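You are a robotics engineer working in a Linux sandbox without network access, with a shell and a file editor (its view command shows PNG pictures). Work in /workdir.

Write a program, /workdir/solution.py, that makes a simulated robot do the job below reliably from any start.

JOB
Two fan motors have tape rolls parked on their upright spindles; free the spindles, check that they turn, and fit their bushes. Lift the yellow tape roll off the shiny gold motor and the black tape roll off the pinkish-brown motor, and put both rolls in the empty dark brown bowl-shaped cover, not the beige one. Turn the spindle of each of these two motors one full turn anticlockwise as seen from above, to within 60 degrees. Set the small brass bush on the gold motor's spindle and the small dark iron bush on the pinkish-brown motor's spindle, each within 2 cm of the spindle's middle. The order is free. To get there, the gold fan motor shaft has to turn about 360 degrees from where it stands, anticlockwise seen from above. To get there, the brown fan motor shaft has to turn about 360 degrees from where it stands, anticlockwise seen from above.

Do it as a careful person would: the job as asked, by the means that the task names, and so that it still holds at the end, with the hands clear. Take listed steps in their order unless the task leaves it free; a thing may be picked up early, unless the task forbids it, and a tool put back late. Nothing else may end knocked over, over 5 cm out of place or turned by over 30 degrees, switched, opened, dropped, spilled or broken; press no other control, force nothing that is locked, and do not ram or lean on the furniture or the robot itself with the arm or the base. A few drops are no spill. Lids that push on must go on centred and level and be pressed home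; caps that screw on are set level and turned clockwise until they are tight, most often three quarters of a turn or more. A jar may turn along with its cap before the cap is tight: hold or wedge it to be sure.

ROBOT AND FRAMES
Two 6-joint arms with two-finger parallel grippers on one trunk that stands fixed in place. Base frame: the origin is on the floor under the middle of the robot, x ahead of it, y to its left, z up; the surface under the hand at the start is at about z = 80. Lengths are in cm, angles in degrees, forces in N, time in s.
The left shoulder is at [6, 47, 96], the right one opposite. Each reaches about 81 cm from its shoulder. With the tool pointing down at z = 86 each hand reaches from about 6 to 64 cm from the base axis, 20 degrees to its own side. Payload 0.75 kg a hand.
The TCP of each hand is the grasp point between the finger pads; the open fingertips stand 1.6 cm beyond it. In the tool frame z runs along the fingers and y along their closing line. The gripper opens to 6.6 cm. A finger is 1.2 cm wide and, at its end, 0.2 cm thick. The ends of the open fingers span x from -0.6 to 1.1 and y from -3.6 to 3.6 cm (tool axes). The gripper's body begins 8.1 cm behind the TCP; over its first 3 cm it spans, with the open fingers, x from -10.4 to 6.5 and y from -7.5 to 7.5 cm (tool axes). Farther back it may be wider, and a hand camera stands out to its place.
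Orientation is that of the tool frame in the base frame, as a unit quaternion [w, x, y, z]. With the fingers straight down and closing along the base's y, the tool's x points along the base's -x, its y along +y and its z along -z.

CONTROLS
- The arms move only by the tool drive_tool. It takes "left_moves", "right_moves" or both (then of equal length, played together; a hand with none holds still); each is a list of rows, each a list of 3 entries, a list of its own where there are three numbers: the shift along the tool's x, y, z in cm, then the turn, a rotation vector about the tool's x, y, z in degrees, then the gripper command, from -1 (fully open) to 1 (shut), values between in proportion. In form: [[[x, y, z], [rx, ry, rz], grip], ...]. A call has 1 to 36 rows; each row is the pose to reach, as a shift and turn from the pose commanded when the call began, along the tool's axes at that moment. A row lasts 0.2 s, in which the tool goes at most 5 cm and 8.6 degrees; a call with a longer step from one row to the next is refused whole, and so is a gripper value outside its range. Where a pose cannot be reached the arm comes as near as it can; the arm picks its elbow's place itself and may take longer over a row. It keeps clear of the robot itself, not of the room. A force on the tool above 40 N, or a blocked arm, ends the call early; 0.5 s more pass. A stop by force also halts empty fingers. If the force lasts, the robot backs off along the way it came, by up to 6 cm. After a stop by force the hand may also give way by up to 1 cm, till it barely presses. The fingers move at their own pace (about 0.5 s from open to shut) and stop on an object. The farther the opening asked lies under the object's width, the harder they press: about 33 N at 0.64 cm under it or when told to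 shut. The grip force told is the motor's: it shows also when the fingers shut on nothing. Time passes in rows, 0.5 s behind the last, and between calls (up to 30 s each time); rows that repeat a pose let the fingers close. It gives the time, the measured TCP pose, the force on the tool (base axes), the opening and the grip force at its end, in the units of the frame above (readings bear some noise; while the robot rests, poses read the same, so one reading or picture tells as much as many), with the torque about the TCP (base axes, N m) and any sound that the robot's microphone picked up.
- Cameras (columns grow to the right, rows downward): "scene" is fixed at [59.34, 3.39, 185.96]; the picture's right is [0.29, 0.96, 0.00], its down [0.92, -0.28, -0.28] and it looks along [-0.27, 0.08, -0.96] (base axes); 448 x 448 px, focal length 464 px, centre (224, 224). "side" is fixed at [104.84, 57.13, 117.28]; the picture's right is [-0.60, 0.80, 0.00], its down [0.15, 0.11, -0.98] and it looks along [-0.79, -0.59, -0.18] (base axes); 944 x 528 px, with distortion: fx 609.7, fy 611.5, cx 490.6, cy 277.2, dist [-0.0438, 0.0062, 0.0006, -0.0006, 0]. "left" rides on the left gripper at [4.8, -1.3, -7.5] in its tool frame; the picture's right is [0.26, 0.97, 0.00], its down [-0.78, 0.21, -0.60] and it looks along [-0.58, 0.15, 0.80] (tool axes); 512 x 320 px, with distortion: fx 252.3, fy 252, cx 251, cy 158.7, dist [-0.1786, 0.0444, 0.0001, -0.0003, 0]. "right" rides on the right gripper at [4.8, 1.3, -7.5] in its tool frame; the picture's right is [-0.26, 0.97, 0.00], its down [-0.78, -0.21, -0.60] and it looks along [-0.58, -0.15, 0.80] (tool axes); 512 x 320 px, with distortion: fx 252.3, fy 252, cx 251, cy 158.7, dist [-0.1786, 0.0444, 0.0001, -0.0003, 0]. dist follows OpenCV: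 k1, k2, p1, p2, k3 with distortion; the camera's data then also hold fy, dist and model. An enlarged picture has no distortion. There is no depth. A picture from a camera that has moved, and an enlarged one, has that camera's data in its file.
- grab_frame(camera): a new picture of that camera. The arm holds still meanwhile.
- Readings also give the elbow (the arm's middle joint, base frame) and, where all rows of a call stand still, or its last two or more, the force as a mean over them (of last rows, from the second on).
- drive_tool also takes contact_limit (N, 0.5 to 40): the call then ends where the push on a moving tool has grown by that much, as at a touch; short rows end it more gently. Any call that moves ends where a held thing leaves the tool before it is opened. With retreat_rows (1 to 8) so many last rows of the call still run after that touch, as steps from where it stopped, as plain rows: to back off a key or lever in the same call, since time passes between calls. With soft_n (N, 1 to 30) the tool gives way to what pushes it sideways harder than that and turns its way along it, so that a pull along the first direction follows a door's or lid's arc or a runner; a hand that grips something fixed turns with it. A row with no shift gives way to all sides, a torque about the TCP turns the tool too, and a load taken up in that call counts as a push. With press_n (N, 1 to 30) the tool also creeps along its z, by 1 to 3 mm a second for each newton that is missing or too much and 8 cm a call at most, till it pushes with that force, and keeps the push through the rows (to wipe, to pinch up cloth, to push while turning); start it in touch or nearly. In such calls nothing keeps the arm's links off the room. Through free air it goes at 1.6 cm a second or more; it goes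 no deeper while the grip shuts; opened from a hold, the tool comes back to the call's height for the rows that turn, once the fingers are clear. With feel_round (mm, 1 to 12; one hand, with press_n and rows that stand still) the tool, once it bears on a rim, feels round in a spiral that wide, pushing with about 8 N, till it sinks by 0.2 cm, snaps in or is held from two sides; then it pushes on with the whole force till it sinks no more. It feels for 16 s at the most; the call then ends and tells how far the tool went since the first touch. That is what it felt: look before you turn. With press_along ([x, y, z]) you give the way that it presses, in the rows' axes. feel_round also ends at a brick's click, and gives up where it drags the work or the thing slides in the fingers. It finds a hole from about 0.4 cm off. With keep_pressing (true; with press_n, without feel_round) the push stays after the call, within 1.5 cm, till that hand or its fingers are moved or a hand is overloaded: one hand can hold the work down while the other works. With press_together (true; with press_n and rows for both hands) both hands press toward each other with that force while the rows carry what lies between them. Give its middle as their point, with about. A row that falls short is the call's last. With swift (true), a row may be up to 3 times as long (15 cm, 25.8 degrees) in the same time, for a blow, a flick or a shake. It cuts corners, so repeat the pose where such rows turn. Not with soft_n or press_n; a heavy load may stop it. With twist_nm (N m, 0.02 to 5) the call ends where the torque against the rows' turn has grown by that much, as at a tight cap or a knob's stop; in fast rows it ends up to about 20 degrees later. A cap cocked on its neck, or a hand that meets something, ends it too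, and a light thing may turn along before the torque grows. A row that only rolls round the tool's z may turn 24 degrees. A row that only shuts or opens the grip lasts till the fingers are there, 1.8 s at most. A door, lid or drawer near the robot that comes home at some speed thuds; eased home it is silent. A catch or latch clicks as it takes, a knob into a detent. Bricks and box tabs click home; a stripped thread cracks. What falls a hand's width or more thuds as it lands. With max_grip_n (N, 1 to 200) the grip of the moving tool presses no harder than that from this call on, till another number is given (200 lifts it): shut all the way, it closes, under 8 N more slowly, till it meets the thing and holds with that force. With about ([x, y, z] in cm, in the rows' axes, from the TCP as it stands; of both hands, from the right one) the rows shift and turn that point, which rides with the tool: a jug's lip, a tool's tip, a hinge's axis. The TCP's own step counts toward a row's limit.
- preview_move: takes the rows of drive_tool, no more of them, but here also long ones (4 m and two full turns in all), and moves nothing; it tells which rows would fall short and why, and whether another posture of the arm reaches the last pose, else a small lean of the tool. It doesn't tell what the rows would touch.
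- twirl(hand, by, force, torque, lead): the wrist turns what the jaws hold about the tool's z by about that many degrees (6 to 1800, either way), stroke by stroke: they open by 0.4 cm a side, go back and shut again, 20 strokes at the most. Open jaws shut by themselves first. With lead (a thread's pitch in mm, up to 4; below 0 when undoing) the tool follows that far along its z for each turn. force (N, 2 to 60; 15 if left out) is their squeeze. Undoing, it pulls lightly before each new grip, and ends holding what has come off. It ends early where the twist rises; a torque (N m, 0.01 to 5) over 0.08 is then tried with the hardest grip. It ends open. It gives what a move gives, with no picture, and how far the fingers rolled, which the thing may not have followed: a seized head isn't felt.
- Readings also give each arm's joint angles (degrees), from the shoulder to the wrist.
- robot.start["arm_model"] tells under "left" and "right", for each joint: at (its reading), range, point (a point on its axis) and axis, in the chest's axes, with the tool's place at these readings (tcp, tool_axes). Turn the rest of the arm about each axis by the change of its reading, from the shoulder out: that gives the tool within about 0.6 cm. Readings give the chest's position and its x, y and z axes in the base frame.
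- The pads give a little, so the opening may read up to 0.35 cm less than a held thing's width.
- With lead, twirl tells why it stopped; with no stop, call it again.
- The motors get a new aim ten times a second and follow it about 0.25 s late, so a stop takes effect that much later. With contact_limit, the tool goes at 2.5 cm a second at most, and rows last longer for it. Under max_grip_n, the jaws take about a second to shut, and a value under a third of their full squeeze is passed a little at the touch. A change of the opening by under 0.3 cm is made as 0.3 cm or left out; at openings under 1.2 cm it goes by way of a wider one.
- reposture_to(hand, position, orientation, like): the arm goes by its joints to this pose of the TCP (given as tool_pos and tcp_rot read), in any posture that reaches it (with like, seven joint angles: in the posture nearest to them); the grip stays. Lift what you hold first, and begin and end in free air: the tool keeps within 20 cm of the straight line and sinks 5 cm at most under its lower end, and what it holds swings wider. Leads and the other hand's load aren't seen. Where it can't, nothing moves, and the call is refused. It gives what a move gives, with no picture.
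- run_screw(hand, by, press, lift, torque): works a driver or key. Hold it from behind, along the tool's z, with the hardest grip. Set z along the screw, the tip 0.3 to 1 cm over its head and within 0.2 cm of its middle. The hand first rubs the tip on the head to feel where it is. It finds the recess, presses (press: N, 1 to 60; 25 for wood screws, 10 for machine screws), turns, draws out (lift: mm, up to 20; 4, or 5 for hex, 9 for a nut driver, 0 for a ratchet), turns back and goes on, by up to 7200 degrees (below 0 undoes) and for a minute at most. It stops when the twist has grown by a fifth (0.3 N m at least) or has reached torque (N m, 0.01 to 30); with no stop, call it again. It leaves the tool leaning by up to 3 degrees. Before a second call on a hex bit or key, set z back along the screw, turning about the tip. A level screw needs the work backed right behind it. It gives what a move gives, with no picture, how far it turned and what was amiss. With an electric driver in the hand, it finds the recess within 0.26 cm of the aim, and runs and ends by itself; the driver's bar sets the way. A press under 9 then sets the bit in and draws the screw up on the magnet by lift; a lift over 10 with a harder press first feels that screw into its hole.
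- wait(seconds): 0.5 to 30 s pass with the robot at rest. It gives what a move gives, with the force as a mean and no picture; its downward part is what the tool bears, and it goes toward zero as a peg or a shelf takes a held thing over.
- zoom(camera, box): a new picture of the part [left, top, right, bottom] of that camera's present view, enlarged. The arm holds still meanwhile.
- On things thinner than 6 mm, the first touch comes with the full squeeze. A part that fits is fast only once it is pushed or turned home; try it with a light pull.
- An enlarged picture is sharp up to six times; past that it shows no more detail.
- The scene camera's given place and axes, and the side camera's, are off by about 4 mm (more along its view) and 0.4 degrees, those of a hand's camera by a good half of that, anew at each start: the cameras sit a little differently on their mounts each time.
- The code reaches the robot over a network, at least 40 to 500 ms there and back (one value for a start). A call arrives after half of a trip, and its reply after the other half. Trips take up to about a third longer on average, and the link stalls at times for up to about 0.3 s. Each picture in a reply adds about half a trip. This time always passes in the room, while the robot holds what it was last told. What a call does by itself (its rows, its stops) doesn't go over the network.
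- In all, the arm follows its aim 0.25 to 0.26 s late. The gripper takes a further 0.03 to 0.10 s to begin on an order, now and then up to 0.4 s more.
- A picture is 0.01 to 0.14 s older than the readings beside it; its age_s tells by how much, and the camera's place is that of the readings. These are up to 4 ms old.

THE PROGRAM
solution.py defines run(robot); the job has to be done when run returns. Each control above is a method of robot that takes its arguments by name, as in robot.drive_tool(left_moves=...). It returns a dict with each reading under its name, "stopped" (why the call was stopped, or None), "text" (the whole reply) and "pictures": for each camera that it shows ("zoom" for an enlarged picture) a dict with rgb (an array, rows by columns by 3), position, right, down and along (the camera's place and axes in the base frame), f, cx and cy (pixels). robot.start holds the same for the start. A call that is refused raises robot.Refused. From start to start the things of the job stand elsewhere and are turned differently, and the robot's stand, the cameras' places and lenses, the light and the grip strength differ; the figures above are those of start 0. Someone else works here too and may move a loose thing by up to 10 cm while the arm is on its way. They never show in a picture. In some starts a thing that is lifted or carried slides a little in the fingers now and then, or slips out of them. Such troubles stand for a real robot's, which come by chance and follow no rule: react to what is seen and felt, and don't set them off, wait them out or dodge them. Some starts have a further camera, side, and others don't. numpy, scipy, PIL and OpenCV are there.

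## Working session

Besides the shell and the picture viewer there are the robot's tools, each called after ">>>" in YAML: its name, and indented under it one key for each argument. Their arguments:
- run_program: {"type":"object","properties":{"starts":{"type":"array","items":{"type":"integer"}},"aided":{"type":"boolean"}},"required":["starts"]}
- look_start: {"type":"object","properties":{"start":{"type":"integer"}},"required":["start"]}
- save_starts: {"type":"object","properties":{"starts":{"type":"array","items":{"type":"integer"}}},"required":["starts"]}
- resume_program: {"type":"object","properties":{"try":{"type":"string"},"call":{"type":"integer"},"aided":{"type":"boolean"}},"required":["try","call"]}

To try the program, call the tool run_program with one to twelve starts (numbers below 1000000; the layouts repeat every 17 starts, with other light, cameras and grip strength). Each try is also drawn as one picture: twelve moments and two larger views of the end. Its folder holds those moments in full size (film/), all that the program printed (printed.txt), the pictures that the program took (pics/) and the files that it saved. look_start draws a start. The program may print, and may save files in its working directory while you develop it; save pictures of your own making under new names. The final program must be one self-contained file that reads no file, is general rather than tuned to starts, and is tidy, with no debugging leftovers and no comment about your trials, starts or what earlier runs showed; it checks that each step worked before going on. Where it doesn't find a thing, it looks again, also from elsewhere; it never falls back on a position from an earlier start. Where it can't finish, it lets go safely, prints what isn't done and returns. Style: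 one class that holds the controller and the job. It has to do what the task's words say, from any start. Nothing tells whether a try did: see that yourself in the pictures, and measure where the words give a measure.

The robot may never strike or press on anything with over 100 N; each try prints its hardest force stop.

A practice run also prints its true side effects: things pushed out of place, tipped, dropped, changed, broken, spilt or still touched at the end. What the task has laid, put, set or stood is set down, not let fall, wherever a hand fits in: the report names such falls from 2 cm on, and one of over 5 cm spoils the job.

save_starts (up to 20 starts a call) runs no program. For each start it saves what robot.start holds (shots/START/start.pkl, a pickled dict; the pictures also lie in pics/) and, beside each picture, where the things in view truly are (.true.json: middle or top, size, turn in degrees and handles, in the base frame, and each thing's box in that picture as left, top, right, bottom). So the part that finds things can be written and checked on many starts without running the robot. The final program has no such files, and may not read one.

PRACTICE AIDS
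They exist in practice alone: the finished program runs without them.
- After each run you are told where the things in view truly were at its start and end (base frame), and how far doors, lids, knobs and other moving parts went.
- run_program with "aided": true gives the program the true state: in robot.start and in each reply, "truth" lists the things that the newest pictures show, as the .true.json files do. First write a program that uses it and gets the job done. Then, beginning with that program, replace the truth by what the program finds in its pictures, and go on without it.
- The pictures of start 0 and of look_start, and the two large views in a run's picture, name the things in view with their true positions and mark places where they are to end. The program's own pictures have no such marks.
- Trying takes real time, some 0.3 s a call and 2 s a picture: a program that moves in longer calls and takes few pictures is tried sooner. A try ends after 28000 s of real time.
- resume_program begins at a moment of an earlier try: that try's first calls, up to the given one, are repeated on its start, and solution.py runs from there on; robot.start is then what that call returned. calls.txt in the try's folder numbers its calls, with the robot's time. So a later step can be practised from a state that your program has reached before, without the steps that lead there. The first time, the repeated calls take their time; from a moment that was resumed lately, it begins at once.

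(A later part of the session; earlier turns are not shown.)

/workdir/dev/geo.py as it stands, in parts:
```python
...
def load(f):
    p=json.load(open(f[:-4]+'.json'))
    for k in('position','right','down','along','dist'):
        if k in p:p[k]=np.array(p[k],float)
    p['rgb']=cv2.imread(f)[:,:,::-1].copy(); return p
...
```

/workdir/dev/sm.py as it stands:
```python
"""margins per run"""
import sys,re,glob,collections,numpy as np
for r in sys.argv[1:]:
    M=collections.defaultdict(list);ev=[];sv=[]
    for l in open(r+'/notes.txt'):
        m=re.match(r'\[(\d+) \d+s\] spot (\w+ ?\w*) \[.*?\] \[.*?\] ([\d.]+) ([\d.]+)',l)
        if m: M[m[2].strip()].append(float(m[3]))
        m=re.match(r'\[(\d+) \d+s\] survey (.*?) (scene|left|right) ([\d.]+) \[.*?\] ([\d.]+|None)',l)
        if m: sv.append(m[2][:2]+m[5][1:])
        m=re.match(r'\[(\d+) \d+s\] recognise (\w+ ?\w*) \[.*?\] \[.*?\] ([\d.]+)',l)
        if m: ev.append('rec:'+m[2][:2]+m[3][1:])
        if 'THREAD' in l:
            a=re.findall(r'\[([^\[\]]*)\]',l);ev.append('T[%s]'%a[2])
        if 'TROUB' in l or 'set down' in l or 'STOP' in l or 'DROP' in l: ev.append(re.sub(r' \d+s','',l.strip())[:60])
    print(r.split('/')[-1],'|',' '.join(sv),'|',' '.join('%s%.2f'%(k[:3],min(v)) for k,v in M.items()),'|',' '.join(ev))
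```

>>> run_program:
  starts: [22,23,24,25,27,28,29,30]
  aided: true

```text
start 22: the program ran to its end; ended at 368 s after 233 calls; force stops 0; side effects: none; picture: runs/022_start22/film.png
truly, at the start (base frame, cm): yellow tape roll middle [53.5, 30.2, 87.3], turned -90.0 degrees; cover top [37.0, 9.0, 80.4], turned -90.0 degrees; insulating tape roll middle [48.0, -12.0, 89.3], turned -90.0 degrees; gold fan motor shaft middle [53.5, 30.2, 87.9], turned to 0.0 degrees (shut 0.0, open 360.0); brown fan motor shaft middle [48.0, -12.0, 89.5], turned to 0.0 degrees (shut 0.0, open 360.0); brass shaft bush middle [24.5, 15.5, 80.7], turned 130.0 degrees; gold fan motor middle [53.5, 30.2, 83.3], turned -70.0 degrees; iron shaft bush middle [28.0, -11.7, 80.7], turned -66.0 degrees; brown fan motor middle [48.0, -12.0, 84.2], turned -90.0 degrees; bottle cap middle [34.7, 64.7, 109.3], turned -30.0 degrees; water bottle middle [34.7, 64.7, 94.9], turned -30.0 degrees; worn ball bearing middle [31.0, 73.5, 80.5], turned 0.0 degrees; worn ball bearing middle [30.0, 80.5, 80.5], turned 30.0 degrees; worn ball bearing middle [35.0, 76.5, 80.5], turned -60.0 degrees; pink combination pliers handle middle [31.7, 53.9, 80.7], turned to 5.0 degrees (shut 0.0, open 34.0); worn ball bearing middle [34.5, 82.5, 80.5], turned -30.0 degrees
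truly, at the end (base frame, cm): yellow tape roll middle [35.4, 6.5, 82.0], turned 179.0 degrees; cover top [37.0, 9.0, 80.4], turned -90.0 degrees; insulating tape roll middle [38.4, 10.9, 82.4], turned -69.0 degrees; gold fan motor shaft middle [53.7, 30.2, 87.9], turned to 374.1 degrees (shut 0.0, open 360.0); brown fan motor shaft middle [48.0, -12.0, 89.5], turned to 352.0 degrees (shut 0.0, open 360.0); brass shaft bush middle [53.6, 30.2, 87.1], turned 168.0 degrees; gold fan motor middle [53.7, 30.2, 83.3], turned -70.0 degrees; iron shaft bush middle [48.0, -12.0, 89.1], turned -78.0 degrees; brown fan motor middle [48.0, -12.0, 84.2], turned -91.0 degrees; bottle cap middle [34.7, 64.7, 109.3], turned -30.0 degrees; water bottle middle [34.7, 64.7, 94.9], turned -30.0 degrees; pink combination pliers middle [32.8, 50.6, 80.7], turned -19.0 degrees; pink combination pliers handle middle [31.7, 53.9, 80.7], turned to 5.0 degrees (shut 0.0, open 34.0); slate fan motor shaft middle [51.8, 50.5, 92.0], turned to 0.0 degrees (shut 0.0, open 360.0); teal nose pliers handle middle [33.3, 38.8, 81.6], turned to 1.0 degrees (shut 0.0, open 34.0); red nose pliers handle middle [34.6, 41.9, 80.5], turned to 2.0 degrees (shut 0.0, open 34.0)
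truly, parts that move: gold fan motor shaft turns from 0 (shut) to 360 (open) degrees: 0 at the start, 0 to 374.1 on the way, 374.1 at the end; brown fan motor shaft turns from 0 (shut) to 360 (open) degrees: 0 at the start, 0 to 365.6 on the way, 352 at the end; pink combination pliers handle turns from 0 (shut) to 34 (open) degrees: 5 at the start, 5 to 5 on the way, 5 at the end; slate fan motor shaft turns from 0 (shut) to 360 (open) degrees: 0 at the start, 0 to 0 on the way, 0 at the end; teal nose pliers handle turns from 0 (shut) to 34 (open) degrees: 1 at the start, 1 to 1 on the way, 1 at the end; red nose pliers handle turns from 0 (shut) to 34 (open) degrees: 2 at the start, 2 to 2 on the way, 2 at the end; tool drawer slides from 0 (shut) to 300 (open) mm: 0 at the start, 0 to 0 on the way, 0 at the end; capacitor drawer slides from 0 (shut) to 300 (open) mm: 0 at the start, 0 to 0 on the way, 0 at the end

start 23: the program ran to its end; ended at 329 s after 219 calls; force stops 0; side effects: none; picture: runs/022_start23/film.png
truly, at the start (base frame, cm): yellow tape roll middle [53.5, 30.2, 87.3], turned -90.0 degrees; cover top [37.0, 9.0, 80.4], turned -90.0 degrees; insulating tape roll middle [48.0, -12.0, 89.3], turned -90.0 degrees; gold fan motor shaft middle [53.5, 30.2, 87.9], turned to 0.0 degrees (shut 0.0, open 360.0); brown fan motor shaft middle [48.0, -12.0, 89.5], turned to 0.0 degrees (shut 0.0, open 360.0); brass shaft bush middle [22.8, 14.1, 80.7], turned -48.0 degrees; gold fan motor middle [53.5, 30.2, 83.3], turned -70.0 degrees; iron shaft bush middle [30.6, -2.2, 80.7], turned 176.0 degrees; brown fan motor middle [48.0, -12.0, 84.2], turned -90.0 degrees; scorched motor cover middle [37.0, 9.0, 82.2], turned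 -90.0 degrees; yellow screwdriver middle [33.5, 27.3, 81.2], turned 85.0 degrees; teal nose pliers middle [35.0, 36.5, 80.8], turned -5.0 degrees; teal nose pliers handle middle [33.3, 38.8, 81.6], turned to 1.0 degrees (shut 0.0, open 34.0); red nose pliers middle [35.5, 39.5, 80.5], turned -15.0 degrees; red nose pliers handle middle [34.6, 41.9, 80.5], turned to 2.0 degrees (shut 0.0, open 34.0); threading wire middle [59.3, 17.9, 80.5], turned -90.0 degrees
truly, at the end (base frame, cm): yellow tape roll middle [35.4, 6.7, 82.0], turned 171.0 degrees; cover top [37.0, 9.0, 80.4], turned -90.0 degrees; insulating tape roll middle [38.2, 11.0, 82.4], turned -68.0 degrees; gold fan motor shaft middle [53.6, 30.2, 87.9], turned to 378.8 degrees (shut 0.0, open 360.0); brown fan motor shaft middle [48.0, -12.0, 89.5], turned to 383.4 degrees (shut 0.0, open 360.0); brass shaft bush middle [53.6, 30.2, 87.1], turned -65.0 degrees; gold fan motor middle [53.6, 30.2, 83.3], turned -70.0 degrees; iron shaft bush middle [48.0, -12.0, 89.1], turned 148.0 degrees; brown fan motor middle [48.0, -12.0, 84.2], turned -90.0 degrees; bottle cap middle [34.7, 64.7, 109.3], turned -30.0 degrees; water bottle middle [34.7, 64.7, 94.9], turned -30.0 degrees; pink combination pliers middle [32.8, 50.6, 80.7], turned -19.0 degrees; pink combination pliers handle middle [31.7, 53.9, 80.7], turned to 5.0 degrees (shut 0.0, open 34.0); slate fan motor shaft middle [51.8, 50.5, 92.0], turned to 0.0 degrees (shut 0.0, open 360.0); teal nose pliers handle middle [33.3, 38.8, 81.6], turned to 1.0 degrees (shut 0.0, open 34.0); red nose pliers handle middle [34.6, 41.9, 80.5], turned to 2.0 degrees (shut 0.0, open 34.0)
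truly, parts that move: gold fan motor shaft turns from 0 (shut) to 360 (open) degrees: 0 at the start, 0 to 378.8 on the way, 378.8 at the end; brown fan motor shaft turns from 0 (shut) to 360 (open) degrees: 0 at the start, -0.1 to 383.4 on the way, 383.4 at the end; teal nose pliers handle turns from 0 (shut) to 34 (open) degrees: 1 at the start, 1 to 1 on the way, 1 at the end; red nose pliers handle turns from 0 (shut) to 34 (open) degrees: 2 at the start, 2 to 2 on the way, 2 at the end; pink combination pliers handle turns from 0 (shut) to 34 (open) degrees: 5 at the start, 5 to 5 on the way, 5 at the end; slate fan motor shaft turns from 0 (shut) to 360 (open) degrees: 0 at the start, 0 to 0 on the way, 0 at the end; capacitor drawer slides from 0 (shut) to 300 (open) mm: 0 at the start, 0 to 0 on the way, 0 at the end; tool drawer slides from 0 (shut) to 300 (open) mm: 0 at the start, 0 to 0 on the way, 0 at the end

start 24: the program ran to its end; ended at 322 s after 230 calls; force stops 0; side effects: none; picture: runs/022_start24/film.png
truly, at the start (base frame, cm): yellow tape roll middle [53.5, 30.2, 87.3], turned -90.0 degrees; cover top [34.9, 6.1, 80.4], turned 88.0 degrees; insulating tape roll middle [48.0, -12.0, 89.3], turned -90.0 degrees; gold fan motor shaft middle [53.5, 30.2, 87.9], turned to 0.0 degrees (shut 0.0, open 360.0); brown fan motor shaft middle [48.0, -12.0, 89.5], turned to 0.0 degrees (shut 0.0, open 360.0); brass shaft bush middle [23.5, 19.2, 80.7], turned 110.0 degrees; gold fan motor middle [53.5, 30.2, 83.3], turned -70.0 degrees; iron shaft bush middle [28.3, -9.6, 80.7], turned -117.0 degrees; brown fan motor middle [48.0, -12.0, 84.2], turned -90.0 degrees; yellow screwdriver middle [33.5, 27.3, 81.2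], turned 85.0 degrees; teal nose pliers middle [35.0, 36.5, 80.8], turned -5.0 degrees; teal nose pliers handle middle [33.3, 38.8, 81.6], turned to 1.0 degrees (shut 0.0, open 34.0); scorched motor cover middle [34.9, 6.1, 82.2], turned 88.0 degrees; red nose pliers middle [35.5, 39.5, 80.5], turned -15.0 degrees; red nose pliers handle middle [34.6, 41.9, 80.5], turned to 2.0 degrees (shut 0.0, open 34.0); slate fan motor shaft middle [51.8, 50.5, 92.0], turned to 0.0 degrees (shut 0.0, open 360.0)
truly, at the end (base frame, cm): yellow tape roll middle [33.3, 3.5, 82.0], turned 179.0 degrees; cover top [34.8, 6.0, 80.4], turned 88.0 degrees; insulating tape roll middle [35.7, 7.9, 82.3], turned -68.0 degrees; gold fan motor shaft middle [53.6, 30.2, 87.9], turned to 370.5 degrees (shut 0.0, open 360.0); brown fan motor shaft middle [48.0, -12.1, 89.5], turned to 381.6 degrees (shut 0.0, open 360.0); brass shaft bush middle [53.6, 30.2, 87.1], turned 136.0 degrees; gold fan motor middle [53.6, 30.2, 83.3], turned -70.0 degrees; iron shaft bush middle [48.0, -12.1, 89.1], turned -138.0 degrees; brown fan motor middle [48.0, -12.1, 84.2], turned -90.0 degrees; bottle cap middle [34.7, 64.7, 109.3], turned -30.0 degrees; water bottle middle [34.7, 64.7, 94.9], turned -30.0 degrees; pink combination pliers middle [32.8, 50.6, 80.7], turned -19.0 degrees; pink combination pliers handle middle [31.7, 53.9, 80.7], turned to 5.0 degrees (shut 0.0, open 34.0); slate fan motor shaft middle [51.8, 50.5, 92.0], turned to 0.0 degrees (shut 0.0, open 360.0); teal nose pliers handle middle [33.3, 38.8, 81.6], turned to 1.0 degrees (shut 0.0, open 34.0); red nose pliers handle middle [34.6, 41.9, 80.5], turned to 2.0 degrees (shut 0.0, open 34.0)
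truly, parts that move: gold fan motor shaft turns from 0 (shut) to 360 (open) degrees: 0 at the start, 0 to 370.5 on the way, 370.5 at the end; brown fan motor shaft turns from 0 (shut) to 360 (open) degrees: 0 at the start, 0 to 381.6 on the way, 381.6 at the end; teal nose pliers handle turns from 0 (shut) to 34 (open) degrees: 1 at the start, 1 to 1 on the way, 1 at the end; red nose pliers handle turns from 0 (shut) to 34 (open) degrees: 2 at the start, 2 to 2 on the way, 2 at the end; slate fan motor shaft turns from 0 (shut) to 360 (open) degrees: 0 at the start, 0 to 0 on the way, 0 at the end; pink combination pliers handle turns from 0 (shut) to 34 (open) degrees: 5 at the start, 5 to 5 on the way, 5 at the end; capacitor drawer slides from 0 (shut) to 300 (open) mm: 0 at the start, 0 to 0 on the way, 0 at the end; tool drawer slides from 0 (shut) to 300 (open) mm: 0 at the start, 0 to 0 on the way, 0 at the end

start 25: the program ran to its end; ended at 286 s after 222 calls; force stops 0; side effects: none; picture: runs/022_start25/film.png
truly, at the start (base frame, cm): yellow tape roll middle [53.5, 30.2, 87.3], turned -90.0 degrees; cover top [35.4, 7.7, 80.4], turned -21.0 degrees; insulating tape roll middle [48.0, -12.0, 89.3], turned -90.0 degrees; gold fan motor shaft middle [53.5, 30.2, 87.9], turned to 0.0 degrees (shut 0.0, open 360.0); brown fan motor shaft middle [48.0, -12.0, 89.5], turned to 0.0 degrees (shut 0.0, open 360.0); brass shaft bush middle [37.7, 21.3, 80.7], turned 164.0 degrees; gold fan motor middle [53.5, 30.2, 83.3], turned -70.0 degrees; iron shaft bush middle [23.7, -19.1, 80.7], turned 160.0 degrees; brown fan motor middle [48.0, -12.0, 84.2], turned -90.0 degrees; yellow screwdriver middle [33.5, 27.3, 81.2],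 turned 85.0 degrees; scorched motor cover middle [35.4, 7.7, 82.2], turned -21.0 degrees; teal nose pliers middle [35.0, 36.5, 80.8], turned -5.0 degrees; teal nose pliers handle middle [33.3, 38.8, 81.6], turned to 1.0 degrees (shut 0.0, open 34.0); red nose pliers middle [35.5, 39.5, 80.5], turned -15.0 degrees; red nose pliers handle middle [34.6, 41.9, 80.5], turned to 2.0 degrees (shut 0.0, open 34.0); slate fan motor shaft middle [51.8, 50.5, 92.0], turned to 0.0 degrees (shut 0.0, open 360.0)
truly, at the end (base frame, cm): yellow tape roll middle [33.8, 5.3, 82.0], turned 174.0 degrees; cover top [35.4, 7.7, 80.4], turned -21.0 degrees; insulating tape roll middle [36.5, 9.5, 82.3], turned -68.0 degrees; gold fan motor shaft middle [53.5, 30.2, 87.9], turned to 365.1 degrees (shut 0.0, open 360.0); brown fan motor shaft middle [48.0, -12.0, 89.5], turned to 370.2 degrees (shut 0.0, open 360.0); brass shaft bush middle [53.5, 30.2, 87.1], turned -176.0 degrees; gold fan motor middle [53.5, 30.2, 83.3], turned -70.0 degrees; iron shaft bush middle [48.0, -12.1, 89.1], turned 155.0 degrees; brown fan motor middle [48.0, -12.0, 84.2], turned -90.0 degrees; bottle cap middle [34.7, 64.7, 109.3], turned -30.0 degrees; water bottle middle [34.7, 64.7, 94.9], turned -30.0 degrees; pink combination pliers middle [32.8, 50.6, 80.7], turned -19.0 degrees; pink combination pliers handle middle [31.7, 53.9, 80.7], turned to 5.0 degrees (shut 0.0, open 34.0); slate fan motor shaft middle [51.8, 50.5, 92.0], turned to 0.0 degrees (shut 0.0, open 360.0); teal nose pliers handle middle [33.3, 38.8, 81.6], turned to 1.0 degrees (shut 0.0, open 34.0); red nose pliers handle middle [34.6, 41.9, 80.5], turned to 2.0 degrees (shut 0.0, open 34.0)
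truly, parts that move: gold fan motor shaft turns from 0 (shut) to 360 (open) degrees: 0 at the start, 0 to 367.8 on the way, 365.1 at the end; brown fan motor shaft turns from 0 (shut) to 360 (open) degrees: 0 at the start, 0 to 370.3 on the way, 370.2 at the end; teal nose pliers handle turns from 0 (shut) to 34 (open) degrees: 1 at the start, 1 to 1 on the way, 1 at the end; red nose pliers handle turns from 0 (shut) to 34 (open) degrees: 2 at the start, 2 to 2 on the way, 2 at the end; slate fan motor shaft turns from 0 (shut) to 360 (open) degrees: 0 at the start, 0 to 0 on the way, 0 at the end; pink combination pliers handle turns from 0 (shut) to 34 (open) degrees: 5 at the start, 5 to 5 on the way, 5 at the end; tool drawer slides from 0 (shut) to 300 (open) mm: 0 at the start, 0 to 0 on the way, 0 at the end

start 27: the program ran to its end; ended at 369 s after 249 calls; force stops 0; side effects: none; picture: runs/022_start27/film.png
truly, at the start (base frame, cm): yellow tape roll middle [58.5, 30.2, 87.3], turned -90.0 degrees; cover top [42.0, 9.0, 80.4], turned -90.0 degrees; insulating tape roll middle [53.0, -12.0, 89.3], turned -90.0 degrees; gold fan motor shaft middle [58.5, 30.2, 87.9], turned to 0.0 degrees (shut 0.0, open 360.0); brown fan motor shaft middle [53.0, -12.0, 89.5], turned to 0.0 degrees (shut 0.0, open 360.0); brass shaft bush middle [38.6, 21.0, 80.7], turned -104.0 degrees; gold fan motor middle [58.5, 30.2, 83.3], turned -70.0 degrees; iron shaft bush middle [29.2, 1.9, 80.7], turned -61.0 degrees; brown fan motor middle [53.0, -12.0, 84.2], turned -90.0 degrees; bottle cap middle [39.7, 64.7, 109.3], turned -30.0 degrees; water bottle middle [39.7, 64.7, 94.9], turned -30.0 degrees; worn ball bearing middle [36.0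, 73.5, 80.5], turned 0.0 degrees; worn ball bearing middle [35.0, 80.5, 80.5], turned 30.0 degrees; scorched motor cover middle [42.0, 9.0, 82.2], turned -90.0 degrees; worn ball bearing middle [40.0, 76.5, 80.5], turned -60.0 degrees; pink combination pliers handle middle [36.7, 53.9, 80.7], turned to 5.0 degrees (shut 0.0, open 34.0)
truly, at the end (base frame, cm): yellow tape roll middle [40.4, 6.5, 82.0], turned 169.0 degrees; cover top [42.0, 9.0, 80.4], turned -90.0 degrees; insulating tape roll middle [42.9, 10.8, 82.3], turned -69.0 degrees; gold fan motor shaft middle [58.6, 30.2, 87.9], turned to 372.6 degrees (shut 0.0, open 360.0); brown fan motor shaft middle [52.9, -12.1, 89.5], turned to 367.9 degrees (shut 0.0, open 360.0); brass shaft bush middle [58.6, 30.2, 87.1], turned -85.0 degrees; gold fan motor middle [58.6, 30.2, 83.3], turned -70.0 degrees; iron shaft bush middle [52.9, -12.2, 89.1], turned -90.0 degrees; brown fan motor middle [52.9, -12.1, 84.2], turned -90.0 degrees; bottle cap middle [39.7, 64.7, 109.3], turned -30.0 degrees; water bottle middle [39.7, 64.7, 94.9], turned -30.0 degrees; pink combination pliers middle [37.8, 50.6, 80.7], turned -19.0 degrees; pink combination pliers handle middle [36.7, 53.9, 80.7], turned to 5.0 degrees (shut 0.0, open 34.0); teal nose pliers handle middle [38.3, 38.8, 81.6], turned to 1.0 degrees (shut 0.0, open 34.0); red nose pliers handle middle [39.6, 41.9, 80.5], turned to 2.0 degrees (shut 0.0, open 34.0); red nose pliers middle [40.5, 39.5, 80.5], turned -15.0 degrees
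truly, parts that move: gold fan motor shaft turns from 0 (shut) to 360 (open) degrees: 0 at the start, 0 to 372.6 on the way, 372.6 at the end; brown fan motor shaft turns from 0 (shut) to 360 (open) degrees: 0 at the start, 0 to 367.9 on the way, 367.9 at the end; pink combination pliers handle turns from 0 (shut) to 34 (open) degrees: 5 at the start, 5 to 5 on the way, 5 at the end; teal nose pliers handle turns from 0 (shut) to 34 (open) degrees: 1 at the start, 1 to 1 on the way, 1 at the end; red nose pliers handle turns from 0 (shut) to 34 (open) degrees: 2 at the start, 2 to 2 on the way, 2 at the end; slate fan motor shaft turns from 0 (shut) to 360 (open) degrees: 0 at the start, 0 to 0 on the way, 0 at the end; capacitor drawer slides from 0 (shut) to 300 (open) mm: 0 at the start, 0 to 0 on the way, 0 at the end; tool drawer slides from 0 (shut) to 300 (open) mm: 0 at the start, 0 to 0 on the way, 0 at the end

start 28: the program ran to its end; ended at 300 s after 224 calls; force stops 0; side effects: none; picture: runs/022_start28/film.png
truly, at the start (base frame, cm): yellow tape roll middle [53.5, 30.2, 87.3], turned -90.0 degrees; cover top [37.0, 9.0, 80.4], turned -90.0 degrees; insulating tape roll middle [48.0, -12.0, 89.3], turned -90.0 degrees; gold fan motor shaft middle [53.5, 30.2, 87.9], turned to 0.0 degrees (shut 0.0, open 360.0); brown fan motor shaft middle [48.0, -12.0, 89.5], turned to 0.0 degrees (shut 0.0, open 360.0); brass shaft bush middle [26.3, 12.3, 80.7], turned 15.0 degrees; gold fan motor middle [53.5, 30.2, 83.3], turned -70.0 degrees; iron shaft bush middle [23.8, -15.6, 80.7], turned -87.0 degrees; brown fan motor middle [48.0, -12.0, 84.2], turned -90.0 degrees; scorched motor cover middle [37.0, 9.0, 82.2],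 turned -90.0 degrees; yellow screwdriver middle [33.5, 27.3, 81.2], turned 85.0 degrees; teal nose pliers middle [35.0, 36.5, 80.8], turned -5.0 degrees; teal nose pliers handle middle [33.3, 38.8, 81.6], turned to 1.0 degrees (shut 0.0, open 34.0); red nose pliers middle [35.5, 39.5, 80.5], turned -15.0 degrees; red nose pliers handle middle [34.6, 41.9, 80.5], turned to 2.0 degrees (shut 0.0, open 34.0); threading wire middle [59.3, 17.9, 80.5], turned -90.0 degrees
truly, at the end (base frame, cm): yellow tape roll middle [35.3, 6.7, 82.0], turned 178.0 degrees; cover top [37.0, 9.0, 80.4], turned -90.0 degrees; insulating tape roll middle [38.3, 10.8, 82.3], turned -67.0 degrees; gold fan motor shaft middle [53.6, 30.2, 87.9], turned to 365.5 degrees (shut 0.0, open 360.0); brown fan motor shaft middle [48.0, -12.0, 89.5], turned to 355.1 degrees (shut 0.0, open 360.0); brass shaft bush middle [53.6, 30.2, 87.1], turned 26.0 degrees; gold fan motor middle [53.6, 30.2, 83.3], turned -70.0 degrees; iron shaft bush middle [48.0, -12.0, 89.1], turned -120.0 degrees; brown fan motor middle [48.0, -12.0, 84.2], turned -90.0 degrees; bottle cap middle [34.7, 64.7, 109.3], turned -30.0 degrees; water bottle middle [34.7, 64.7, 94.9], turned -30.0 degrees; pink combination pliers middle [32.8, 50.6, 80.7], turned -19.0 degrees; pink combination pliers handle middle [31.7, 53.9, 80.7], turned to 5.0 degrees (shut 0.0, open 34.0); slate fan motor shaft middle [51.8, 50.5, 92.0], turned to 0.0 degrees (shut 0.0, open 360.0); teal nose pliers handle middle [33.3, 38.8, 81.6], turned to 1.0 degrees (shut 0.0, open 34.0); red nose pliers handle middle [34.6, 41.9, 80.5], turned to 2.0 degrees (shut 0.0, open 34.0)
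truly, parts that move: gold fan motor shaft turns from 0 (shut) to 360 (open) degrees: 0 at the start, 0 to 367.2 on the way, 365.5 at the end; brown fan motor shaft turns from 0 (shut) to 360 (open) degrees: 0 at the start, 0 to 366.3 on the way, 355.1 at the end; teal nose pliers handle turns from 0 (shut) to 34 (open) degrees: 1 at the start, 1 to 1 on the way, 1 at the end; red nose pliers handle turns from 0 (shut) to 34 (open) degrees: 2 at the start, 2 to 2 on the way, 2 at the end; pink combination pliers handle turns from 0 (shut) to 34 (open) degrees: 5 at the start, 5 to 5 on the way, 5 at the end; slate fan motor shaft turns from 0 (shut) to 360 (open) degrees: 0 at the start, 0 to 0 on the way, 0 at the end; capacitor drawer slides from 0 (shut) to 300 (open) mm: 0 at the start, 0 to 0 on the way, 0 at the end; tool drawer slides from 0 (shut) to 300 (open) mm: 0 at the start, 0 to 0 on the way, 0 at the end

start 29: the program ran to its end; ended at 255 s after 156 calls; force stops 1, the hardest at 40 N; side effects: tape black is still touched; picture: runs/022_start29/film.png
truly, at the start (base frame, cm): yellow tape roll middle [53.5, 35.2, 87.3], turned -90.0 degrees; cover top [37.6, 14.8, 80.4], turned -94.0 degrees; insulating tape roll middle [48.0, -7.0, 89.3], turned -90.0 degrees; gold fan motor shaft middle [53.5, 35.2, 87.9], turned to 0.0 degrees (shut 0.0, open 360.0); brown fan motor shaft middle [48.0, -7.0, 89.5], turned to 0.0 degrees (shut 0.0, open 360.0); brass shaft bush middle [27.2, 20.3, 80.7], turned -15.0 degrees; gold fan motor middle [53.5, 35.2, 83.3], turned -70.0 degrees; iron shaft bush middle [22.1, 9.9, 80.7], turned -1.0 degrees; brown fan motor middle [48.0, -7.0, 84.2], turned -90.0 degrees; scorched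 motor cover middle [37.6, 14.8, 82.2], turned -94.0 degrees; yellow screwdriver middle [33.5, 32.3, 81.2], turned 85.0 degrees; teal nose pliers middle [35.0, 41.5, 80.8], turned -5.0 degrees; teal nose pliers handle middle [33.3, 43.8, 81.6], turned to 1.0 degrees (shut 0.0, open 34.0); red nose pliers middle [35.5, 44.5, 80.5], turned -15.0 degrees; red nose pliers handle middle [34.6, 46.9, 80.5], turned to 2.0 degrees (shut 0.0, open 34.0); threading wire middle [59.3, 22.9, 80.5], turned -90.0 degrees
truly, at the end (base frame, cm): yellow tape roll middle [35.9, 12.4, 82.0], turned 173.0 degrees; cover top [37.6, 14.8, 80.4], turned -94.0 degrees; insulating tape roll middle [38.2, 16.3, 85.1], turned -72.0 degrees; gold fan motor shaft middle [53.5, 35.2, 87.9], turned to 353.9 degrees (shut 0.0, open 360.0); brown fan motor shaft middle [48.0, -7.0, 89.5], turned to 0.0 degrees (shut 0.0, open 360.0); brass shaft bush middle [53.5, 35.3, 87.1], turned 5.0 degrees; gold fan motor middle [53.5, 35.2, 83.3], turned -70.0 degrees; iron shaft bush middle [22.1, 9.9, 80.7], turned -1.0 degrees; brown fan motor middle [48.0, -7.0, 84.2], turned -90.0 degrees; scorched motor cover middle [37.6, 14.8, 82.2], turned -94.0 degrees; bottle cap middle [34.7, 69.7, 109.3], turned -30.0 degrees; yellow screwdriver middle [33.5, 32.3, 81.2], turned 85.0 degrees; threading wire middle [59.3, 22.9, 80.5], turned -90.0 degrees; teal nose pliers middle [35.0, 41.5, 80.8], turned -5.0 degrees; water bottle middle [34.7, 69.7, 94.9], turned -30.0 degrees; cardboard sheet middle [62.2, 26.3, 80.1], turned -90.0 degrees
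truly, parts that move: gold fan motor shaft turns from 0 (shut) to 360 (open) degrees: 0 at the start, 0 to 370.6 on the way, 353.9 at the end; brown fan motor shaft turns from 0 (shut) to 360 (open) degrees: 0 at the start, 0 to 0 on the way, 0 at the end; teal nose pliers handle turns from 0 (shut) to 34 (open) degrees: 1 at the start, 1 to 1 on the way, 1 at the end; red nose pliers handle turns from 0 (shut) to 34 (open) degrees: 2 at the start, 2 to 2 on the way, 2 at the end; pink combination pliers handle turns from 0 (shut) to 34 (open) degrees: 5 at the start, 5 to 5 on the way, 5 at the end; slate fan motor shaft turns from 0 (shut) to 360 (open) degrees: 0 at the start, 0 to 0 on the way, 0 at the end; tool drawer slides from 0 (shut) to 300 (open) mm: 0 at the start, 0 to 0 on the way, 0 at the end; capacitor drawer slides from 0 (shut) to 300 (open) mm: 0 at the start, 0 to 0 on the way, 0 at the end
Trouble: the brass bush is not where it was looked for.
Trouble: the right hand was stopped: stopped in row 1 (right hand): the force on the tool passed its limit at 40 N (the readings are from after the stop); the commanded pose is now the measured one.
Trouble: the right hand cannot reach so far.
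Trouble: the right hand cannot reach so far.
Trouble: the right hand cannot reach so far.
Trouble: the right hand cannot reach so far.
Trouble: the right hand cannot reach so far.
Not done: putting the black roll in the cover.
Trouble: the right hand cannot reach so far.
Trouble: the right hand cannot reach so far.
Trouble: the right hand cannot reach so far.
Trouble: the right hand cannot reach so far.
Trouble: the right hand cannot reach so far.
Trouble: the right hand cannot reach so far.
Not done: turning the brown motor's spindle.
Trouble: the right hand cannot reach so far.
Trouble: the right hand cannot reach so far.
Trouble: the right hand cannot reach so far.
Trouble: the right hand cannot reach so far.
Trouble: the right hand cannot reach so far.
Trouble: the right hand cannot reach so far.
Not done: fitting the iron bush.
Trouble: the right hand cannot reach so far.
Trouble: the right hand cannot reach so far.
Trouble: the right hand cannot reach so far.
Trouble: the right hand cannot reach so far.
Trouble: the right hand cannot reach so far.
Trouble: the right hand cannot reach so far.
Trouble: the right hand cannot reach so far.
Trouble: the right hand cannot reach so far.
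Trouble: the right hand cannot reach so far.
Trouble: the right hand cannot reach so far.
Trouble: the right hand cannot reach so far.
Trouble: the right hand cannot reach so far.

start 30: the program ran to its end; ended at 292 s after 223 calls; force stops 0; side effects: none; picture: runs/022_start30/film.png
truly, at the start (base frame, cm): yellow tape roll middle [53.5, 30.2, 87.3], turned -90.0 degrees; cover top [36.8, 6.3, 80.4], turned -4.0 degrees; insulating tape roll middle [48.0, -12.0, 89.3], turned -90.0 degrees; gold fan motor shaft middle [53.5, 30.2, 87.9], turned to 0.0 degrees (shut 0.0, open 360.0); brown fan motor shaft middle [48.0, -12.0, 89.5], turned to 0.0 degrees (shut 0.0, open 360.0); brass shaft bush middle [24.8, 17.4, 80.7], turned -35.0 degrees; gold fan motor middle [53.5, 30.2, 83.3], turned -70.0 degrees; iron shaft bush middle [25.6, 7.8, 80.7], turned 129.0 degrees; brown fan motor middle [48.0, -12.0, 84.2], turned -90.0 degrees; yellow screwdriver middle [33.5, 27.3, 81.2], turned 85.0 degrees; teal nose pliers handle middle [33.3, 38.8, 81.6], turned to 1.0 degrees (shut 0.0, open 34.0); teal nose pliers middle [35.0, 36.5, 80.8], turned -5.0 degrees; red nose pliers middle [35.5, 39.5, 80.5], turned -15.0 degrees; red nose pliers handle middle [34.6, 41.9, 80.5], turned to 2.0 degrees (shut 0.0, open 34.0); slate fan motor shaft middle [51.8, 50.5, 92.0], turned to 0.0 degrees (shut 0.0, open 360.0); bottle cap middle [34.7, 64.7, 109.3], turned -30.0 degrees
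truly, at the end (base frame, cm): yellow tape roll middle [35.2, 3.8, 82.0], turned 159.0 degrees; cover top [36.8, 6.3, 80.4], turned -4.0 degrees; insulating tape roll middle [37.8, 8.2, 82.3], turned -71.0 degrees; gold fan motor shaft middle [53.6, 30.1, 87.9], turned to 366.9 degrees (shut 0.0, open 360.0); brown fan motor shaft middle [48.0, -12.0, 89.5], turned to 383.9 degrees (shut 0.0, open 360.0); brass shaft bush middle [53.6, 30.2, 87.1], turned 0.0 degrees; gold fan motor middle [53.6, 30.1, 83.3], turned -70.0 degrees; iron shaft bush middle [48.0, -12.1, 89.1], turned 147.0 degrees; brown fan motor middle [48.0, -12.0, 84.2], turned -90.0 degrees; bottle cap middle [34.7, 64.7, 109.3], turned -30.0 degrees; water bottle middle [34.7, 64.7, 94.9], turned -30.0 degrees; pink combination pliers middle [32.8, 50.6, 80.7], turned -19.0 degrees; pink combination pliers handle middle [31.7, 53.9, 80.7], turned to 5.0 degrees (shut 0.0, open 34.0); slate fan motor shaft middle [51.8, 50.5, 92.0], turned to 0.0 degrees (shut 0.0, open 360.0); teal nose pliers handle middle [33.3, 38.8, 81.6], turned to 1.0 degrees (shut 0.0, open 34.0); red nose pliers handle middle [34.6, 41.9, 80.5], turned to 2.0 degrees (shut 0.0, open 34.0)
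truly, parts that move: gold fan motor shaft turns from 0 (shut) to 360 (open) degrees: 0 at the start, 0 to 366.9 on the way, 366.9 at the end; brown fan motor shaft turns from 0 (shut) to 360 (open) degrees: 0 at the start, 0 to 383.9 on the way, 383.9 at the end; teal nose pliers handle turns from 0 (shut) to 34 (open) degrees: 1 at the start, 1 to 1 on the way, 1 at the end; red nose pliers handle turns from 0 (shut) to 34 (open) degrees: 2 at the start, 2 to 2 on the way, 2 at the end; slate fan motor shaft turns from 0 (shut) to 360 (open) degrees: 0 at the start, 0 to 0 on the way, 0 at the end; pink combination pliers handle turns from 0 (shut) to 34 (open) degrees: 5 at the start, 5 to 5 on the way, 5 at the end; capacitor drawer slides from 0 (shut) to 300 (open) mm: 0 at the start, 0 to 0 on the way, 0 at the end; tool drawer slides from 0 (shut) to 300 (open) mm: 0 at the start, 0 to 0 on the way, 0 at the end
```

```bash
cd /workdir; python3 dev/sm.py runs/022_start2[2-8] runs/022_start30; grep -n "black roll" runs/022_start29/notes.txt | head; tail -n 50 runs/022_start29/notes.txt | head -24 | cut -c1-200; cat dev/tl.py
```

```text
022_start22 | go.75 br.73 co.73 br.64 ir.58 | gol0.56 yel0.57 cov0.57 bra0.54 bro0.53 bla0.44 iro0.52 | rec:ye.74 T[0.05 -0.00 -0.89] rec:bl.79 T[0.02 -0.03 -1.06]
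022_start23 | go.79 br.81 co.80 br.64 ir.59 | gol0.52 yel0.58 cov0.62 bra0.52 bro0.62 bla0.62 iro0.59 | rec:ye.70 T[0.00 -0.01 -0.99] rec:bl.68 T[0.00 -0.02 -0.94]
022_start24 | go.78 br.75 co.81 br.64 ir.65 | gol0.62 yel0.68 cov0.58 bra0.64 bro0.55 bla0.58 iro0.54 | rec:ye.77 T[0.05 0.03 -0.88] rec:bl.64 T[0.06 -0.07 -0.93]
022_start25 | go.80 br.82 co.78 br.59 ir.71 | gol0.56 yel0.62 cov0.60 bra0.56 bro0.65 bla0.61 iro0.63 | rec:ye.75 T[-0.00 -0.02 -0.77] rec:bl.70 T[0.03 -0.05 -0.64]
022_start27 | go.78 br.73 co.78 br.63 ir.61 | gol0.57 yel0.66 cov0.67 bra0.58 bro0.53 bla0.44 iro0.54 | rec:ye.71 T[0.01 -0.02 -1.13] rec:bl.63 [206] set down iron bush 0.92 [34.10 -3.10 80.00] 0.00 12 13 rec:ir.52 rec:ir.69 T[0.04 0.00 -0.77]
022_start28 | go.76 br.75 co.79 br.56 br.16 br.10 br.07 br.17 br.12 br.12 ir.63 | gol0.57 yel0.65 cov0.57 bra0.58 bro0.48 bla0.47 iro0.48 | rec:ye.75 T[0.04 0.05 -0.89] rec:bl.80 T[0.00 -0.01 -0.97]
022_start30 | go.80 br.75 co.75 br.63 ir.59 | gol0.56 yel0.62 cov0.58 bra0.55 bro0.56 bla0.54 iro0.52 | rec:ye.74 T[0.01 0.01 -0.84] rec:bl.65 T[0.04 -0.01 -0.87]
69:[140 227s] spot black roll [48.33 -6.90 87.99] [-0.20 -0.03] 0.75 1.00 [68.47 70.01 72.91] 93.00
70:[146 237s] spot black roll [47.90 -6.68 88.25] [0.56 -0.26] 0.82 0.95 [74.71 76.13 78.96] 93.00
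71:[149 243s] gripped black roll 5.84
[123 202s] spot brass bush [53.18 35.36 89.96] [-9.15 2.64] 0.70 0.72 [125 106 71.38] 83.00
[123 202s] in hand [0.27 0.01 1.74] [-1.27 0.38]
[123 202s] spot gold motor [53.44 35.30 86.39] [0.18 0.37] 0.73 0.40 [256 255 236] 83.00
[123 202s] offset [-0.28 -0.03 0.56] [-9.60 -0.02]
[125 207s] spot brass bush [53.47 35.23 88.40] [-2.60 1.34] 0.67 0.70 [117 98.39 66.10] 83.00
[125 207s] in hand [0.23 0.01 1.78] [1.84 0.51]
[125 207s] spot gold motor [53.43 35.21 86.46] [0.16 0.31] 0.74 0.32 [250 215 173] 83.00
[125 207s] offset [0.03 0.01 -1.06] [-2.93 0.33]
[125 207s] THREAD [-0.28 -0.03 0.56] -> [0.03 0.01 -1.06] [-18.7, 3.5, -3.3]
[131 215s] spot gold motor [53.38 35.18 86.44] [0.08 0.36] 0.74 0.77 [237 202 162] 83.00
[131 215s] spot brass bush [53.39 35.21 86.50] [-0.01 0.08] 0.53 1.00 [126 102 69.29] 83.00
[131 215s] SEAT [0.01 0.03 0.06] 0.53
[138 227s] calibrate right [-0.26 -0.14 -0.05] 0.93
[139 227s] spot brown motor [48.54 -7.23 88.24] [-2.04 1.57] 0.71 0.91 [135 111 104] 91.00
[140 227s] spot brown motor [48.22 -7.01 88.21] [-0.18 -0.19] 0.71 0.91 [139 113 106] 93.00
[140 227s] spot black roll [48.33 -6.90 87.99] [-0.20 -0.03] 0.75 1.00 [68.47 70.01 72.91] 93.00
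[146 237s] spot black roll [47.90 -6.68 88.25] [0.56 -0.26] 0.82 0.95 [74.71 76.13 78.96] 93.00
[149 243s] gripped black roll 5.84
[154 250s] spot cover [37.40 15.15 79.38] [0.72 -0.00] 0.57 0.32 [93.06 80.13 82.40] 87.00
[156 254s] STOP stopped in row 1 (right hand): the force on the tool passed its limit at 40 N (the readings are from after the stop); the commanded pose is now the measured one
[156 254s] TROUBLE the right hand was stopped: stopped in row 1 (right hand): the force on the tool passed its limit at 40 N (the readings are from after the stop); the commanded pose is now the measu
[156 254s] TROUBLE the right hand cannot reach so far
[156 254s] TROUBLE the right hand cannot reach so far
[156 254s] TROUBLE the right hand cannot reach so far
import pickle,numpy as np,sys
from scipy.spatial.transform import Rotation as R
np.set_printoptions(precision=2,suppress=True,linewidth=200)
L=pickle.load(open(sys.argv[1]+'/log.pkl','rb'));a,b=int(sys.argv[2]),int(sys.argv[3]);keys=sys.argv[4:]
TIP=np.array([.3,0,1.65])
for e in L:
    if e['kind']=='move' and a<=e['n']<=b:
        h='right' if 'right_moves' in e['args'] else 'left'
        if h+'_moves' not in e['args']: continue
        s=e['st'];w,x,y,z=s[h+'_tcp_rot'];r=R.from_quat([x,y,z,w]).as_matrix()
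        print(e['n'],h[0],len(e['args'][h+'_moves']),np.array(e['args'][h+'_moves'][-1][0]),np.array(e['args'][h+'_moves'][-1][1]).round(1),np.array(s[h+'_tool_pos'])+r@TIP,r[:,2],s[h+'_contact_force'],s[h+'_gripper_width'],s['stopped'] or '')
    if e['kind']=='pic' and a<=e['n']<=b and keys:
        print('pic',e['n'],[(n,t['centre'],t.get('tilt')) for n,t in e['T'].items() if any(k in n for k in keys)])
```

```bash
cd /workdir; python3 dev/tl.py runs/022_start29 146 160 insul cover | cut -c1-260; python3 - <<'EOF'
import pickle,numpy as np
L=pickle.load(open('runs/022_start29/log.pkl','rb'))
for e in L:
    if e['kind']=='move' and 149<=e['n']<=157:
        s=e['st'];print(e['n'],s['right_joint angles'],s['right_elbow'],s['right_tool_pos'],s['right_contact_force'],s['right_wrist_torque']); 
        if e['n']>=155: print(s['text'][:900]); print(e['args']); print(e['lag']['right'])
EOF
ls runs/022_start29/pics | tail -5
```

```text
149 [44.9, 27.4, 0.0, 89.3, -5.2, 27.1, 4.3] [19.48, -33.51, 119.89] [47.47, -6.87, 90.39] [-0.2, 1.2, 7.0] [-0.43, 0.19, -0.05]
150 [44.8, 25.2, 0.0, 87.1, -4.1, 31.5, 3.3] [18.89, -34.18, 120.6] [47.45, -6.85, 93.07] [-0.1, 0.6, -10.0] [0.2, -0.29, 0.02]
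151 [45.0, 24.2, 0.0, 85.7, -5.1, 34.0, 3.8] [18.48, -34.5, 120.91] [47.52, -6.92, 94.61] [0.9, -1.1, -9.3] [0.23, -0.17, 0.0]
152 [64.0, 35.7, 0.0, 66.9, -4.0, 41.0, 2.5] [15.8, -26.9, 116.9] [34.7, 9.63, 94.3] [-9.4, -21.7, -2.6] [0.29, -0.1, 0.03]
153 [64.0, 39.0, 0.0, 71.3, -5.3, 33.4, 3.7] [16.29, -25.9, 115.62] [34.79, 9.62, 89.17] [2.8, 2.4, 5.9] [-0.24, 0.18, 0.01]
155 [63.9, 61.7, 0.0, 31.7, -2.8, 51.0, 1.4] [18.9, -20.7, 105.01] [37.85, 16.29, 86.96] [-16.0, -32.0, -0.5] [0.3, -0.22, -0.03]
time: 252.9
left_tool_pos: [25.02, 53.94, 112.47]
left_tcp_rot: [-0.003, -0.172, 0.985, -0.002]
left_contact_force: [-1.3, -0.4, -0.5]
left_wrist_torque: [-0.05, -0.03, -0.06]
left_gripper_width: 6.6
left_grasp_force: 0.1
left_joint angles: [-20.2, -27.8, 0.0, 104.0, 0.2, 104.2, -0.3]
left_elbow: [-2.2, 43.99, 125.31]
right_tool_pos: [37.85, 16.29, 86.96]
right_tcp_rot: [0.27, -0.501, 0.809, 0.146]
right_contact_force: [-16.0, -32.0, -0.5]
right_wrist_torque: [0.3, -0.22, -0.03]
right_gripper_width: 5.82
right_grasp_force: 32.4
right_joint angles: [63.9, 61.7, 0.0, 31.7, -2.8, 51.0, 1.4]
right_elbow: [18.9, -20.7, 105.01]
right joints allow a turn about the tool's z of: [170.0, -170.0]
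chest position: [0.02, -0.01, 96.0]
chest axes: [[1.0, 0.0, 0.0], [0.0, 1.0, 0.0], [0.0, 0.0, 1.0]]
{'right_moves': [[[-1.5831828171876448, -0.1787313263839738, 1.2840512903744774], [-0.08977352001588587, -0.12942064933516953, 0.20627604813915587], 1.0], [[-3.84311792625119, -0.0225227083674709, 4.0730690775179], [-0.459176703219337, 0.02789565514648027, 0.4058076101275168], 1.0], [[-5.04619316029116, 0.06035214648055461, 5.544559258654167], [-0.6682869155798797, 0.11157475094325299, 0.5051893149092554], 1.0]]}
[[ 0.03901949 -1.53349744 -0.54502835 -0.03504607  0.02950511  0.04729995]
 [ 0.13149466  1.31416177  0.31013233  0.16009     0.19372097  0.1863942 ]]
156 [63.8, 61.8, 0.0, 32.0, -2.8, 50.6, 1.3] [18.89, -20.78, 104.91] [37.94, 16.21, 86.73] [-11.1, -24.1, -1.8] [0.32, -0.07, 0.03]
time: 254.5
left_tool_pos: [25.02, 53.94, 112.47]
left_tcp_rot: [-0.003, -0.172, 0.985, -0.002]
left_contact_force: [-2.2, 0.0, -4.2]
left_wrist_torque: [0.09, -0.42, -0.03]
left_gripper_width: 6.6
left_grasp_force: 0.0
left_joint angles: [-20.2, -27.8, 0.0, 104.0, 0.1, 104.2, -0.3]
left_elbow: [-2.2, 43.99, 125.31]
right_tool_pos: [37.94, 16.21, 86.73]
right_tcp_rot: [0.27, -0.501, 0.809, 0.145]
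right_contact_force: [-11.1, -24.1, -1.8]
right_wrist_torque: [0.32, -0.07, 0.03]
right_gripper_width: 5.82
right_grasp_force: 32.2
right_joint angles: [63.8, 61.8, 0.0, 32.0, -2.8, 50.6, 1.3]
right_elbow: [18.89, -20.78, 104.91]
right joints allow a turn about the tool's z of: [170.0, -170.0]
chest position: [0.02, -0.01, 96.0]
chest axes: [[1.0, 0.0, 0.0], [0.0, 1.0, 0.0], [0.0, 0.0, 1.0]]
stops so far: 1, the hardest at 40 N
stopped in row 1 (right hand): the force on the tool passed its limi
{'right_moves': [[[-2.0234787476768235, -0.12950756449855155, -2.2201294237842464], [-0.035576805405736225, -2.54281446932687, 0.06995754520456524], 1.0]]}
[[ 1.74163457e-03 -1.85641520e+00 -1.45028351e-01  6.62305812e-03
  -2.84237383e-01 -2.99516311e-03]
 [ 1.42678012e-01  1.21728644e+00  2.15000000e-01  1.72590737e-01
   1.10000000e-01  2.01482734e-01]]
166_right.png
173_zoom.json
173_zoom.png
182_right.json
182_right.pngTraceback (most recent call last):
  File "/workdir/dev/tl.py", line 13, in <module>
    print('pic',e['n'],[(n,t['centre'],t.get('tilt')) for n,t in e['T'].items() if any(k in n for k in keys)])
                           ~^^^^^^^^^^
KeyError: 'centre'
```

View /workdir/runs/022_start29/film.png

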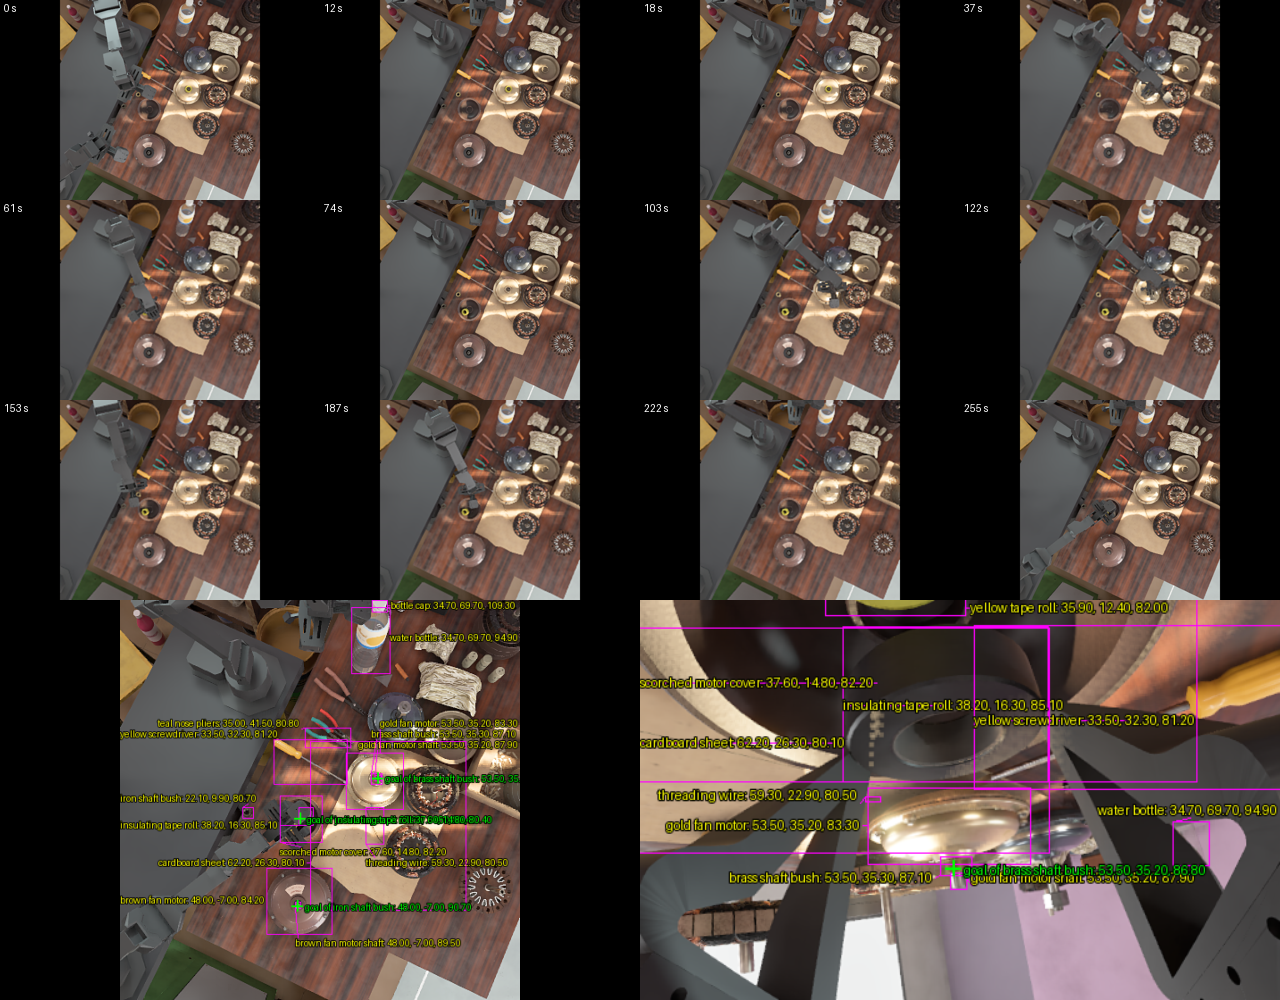

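```bash
cd /workdir; cat > dev/fs.py <<'EOF'
import pickle,glob,numpy as np,json,sys
from scipy.spatial.transform import Rotation as R
np.set_printoptions(precision=1,suppress=True,linewidth=200)
for s in range(17):
    import pickle
    t=json.load(open(glob.glob(f'shots/{s}/pics/*scene.true.json')[0]))
    t=t if isinstance(t,list) else t.get('things',t)
    d={x['name']:x for x in t}
    def P(k):
        for n,x in d.items():
            if k in n: return np.array(x.get('middle',x.get('top')))[:2]
    c=P('cover top');c=c if c is not None else P('scorched');b=P('iron shaft');br=P('brass shaft')
    print(s,'cover',c,'R %.1f L %.1f'%(np.linalg.norm(c-[6,-47]),np.linalg.norm(c-[6,47])),'iron',b,b is not None and '%.1f'%np.linalg.norm(b-[6,-47]),'brass',br,br is not None and '%.1f'%np.linalg.norm(br-[6,47]))
rows=[]
for r in sorted(glob.glob('runs/019*')+glob.glob('runs/022*')+glob.glob('runs/01[45]*')):
    try:L=pickle.load(open(r+'/log.pkl','rb'))
    except Exception: continue
    for e in L:
        if e['kind']=='move':
            for h in('left','right'):
                if h+'_moves' in e['args']:
                    s=e['st'];rows.append((s[h+'_joint angles'][3],np.linalg.norm(s[h+'_contact_force']),r[5:],e['n']))
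a=np.array([r[:2] for r in rows])
for lo in range(25,90,5):
    m=(a[:,0]>=lo)&(a[:,0]<lo+5)
    if m.any(): print(lo,m.sum(),np.percentile(a[m,1],[50,90,100]))
print([ (round(r[0]),round(r[1]),r[2],r[3]) for r in rows if r[1]>29])
EOF
python3 dev/fs.py
```

```text
Traceback (most recent call last):
  File "/workdir/dev/fs.py", line 12, in <module>
    c=P('cover top');c=c if c is not None else P('scorched');b=P('iron shaft');br=P('brass shaft')
                                               ~^^^^^^^^^^^^
  File "/workdir/dev/fs.py", line 11, in P
    if k in n: return np.array(x.get('middle',x.get('top')))[:2]
                      ~~~~~~~~~~~~~~~~~~~~~~~~~~~~~~~~~~~~~~^^^^
IndexError: too many indices for array: array is 0-dimensional, but 1 were indexed
```

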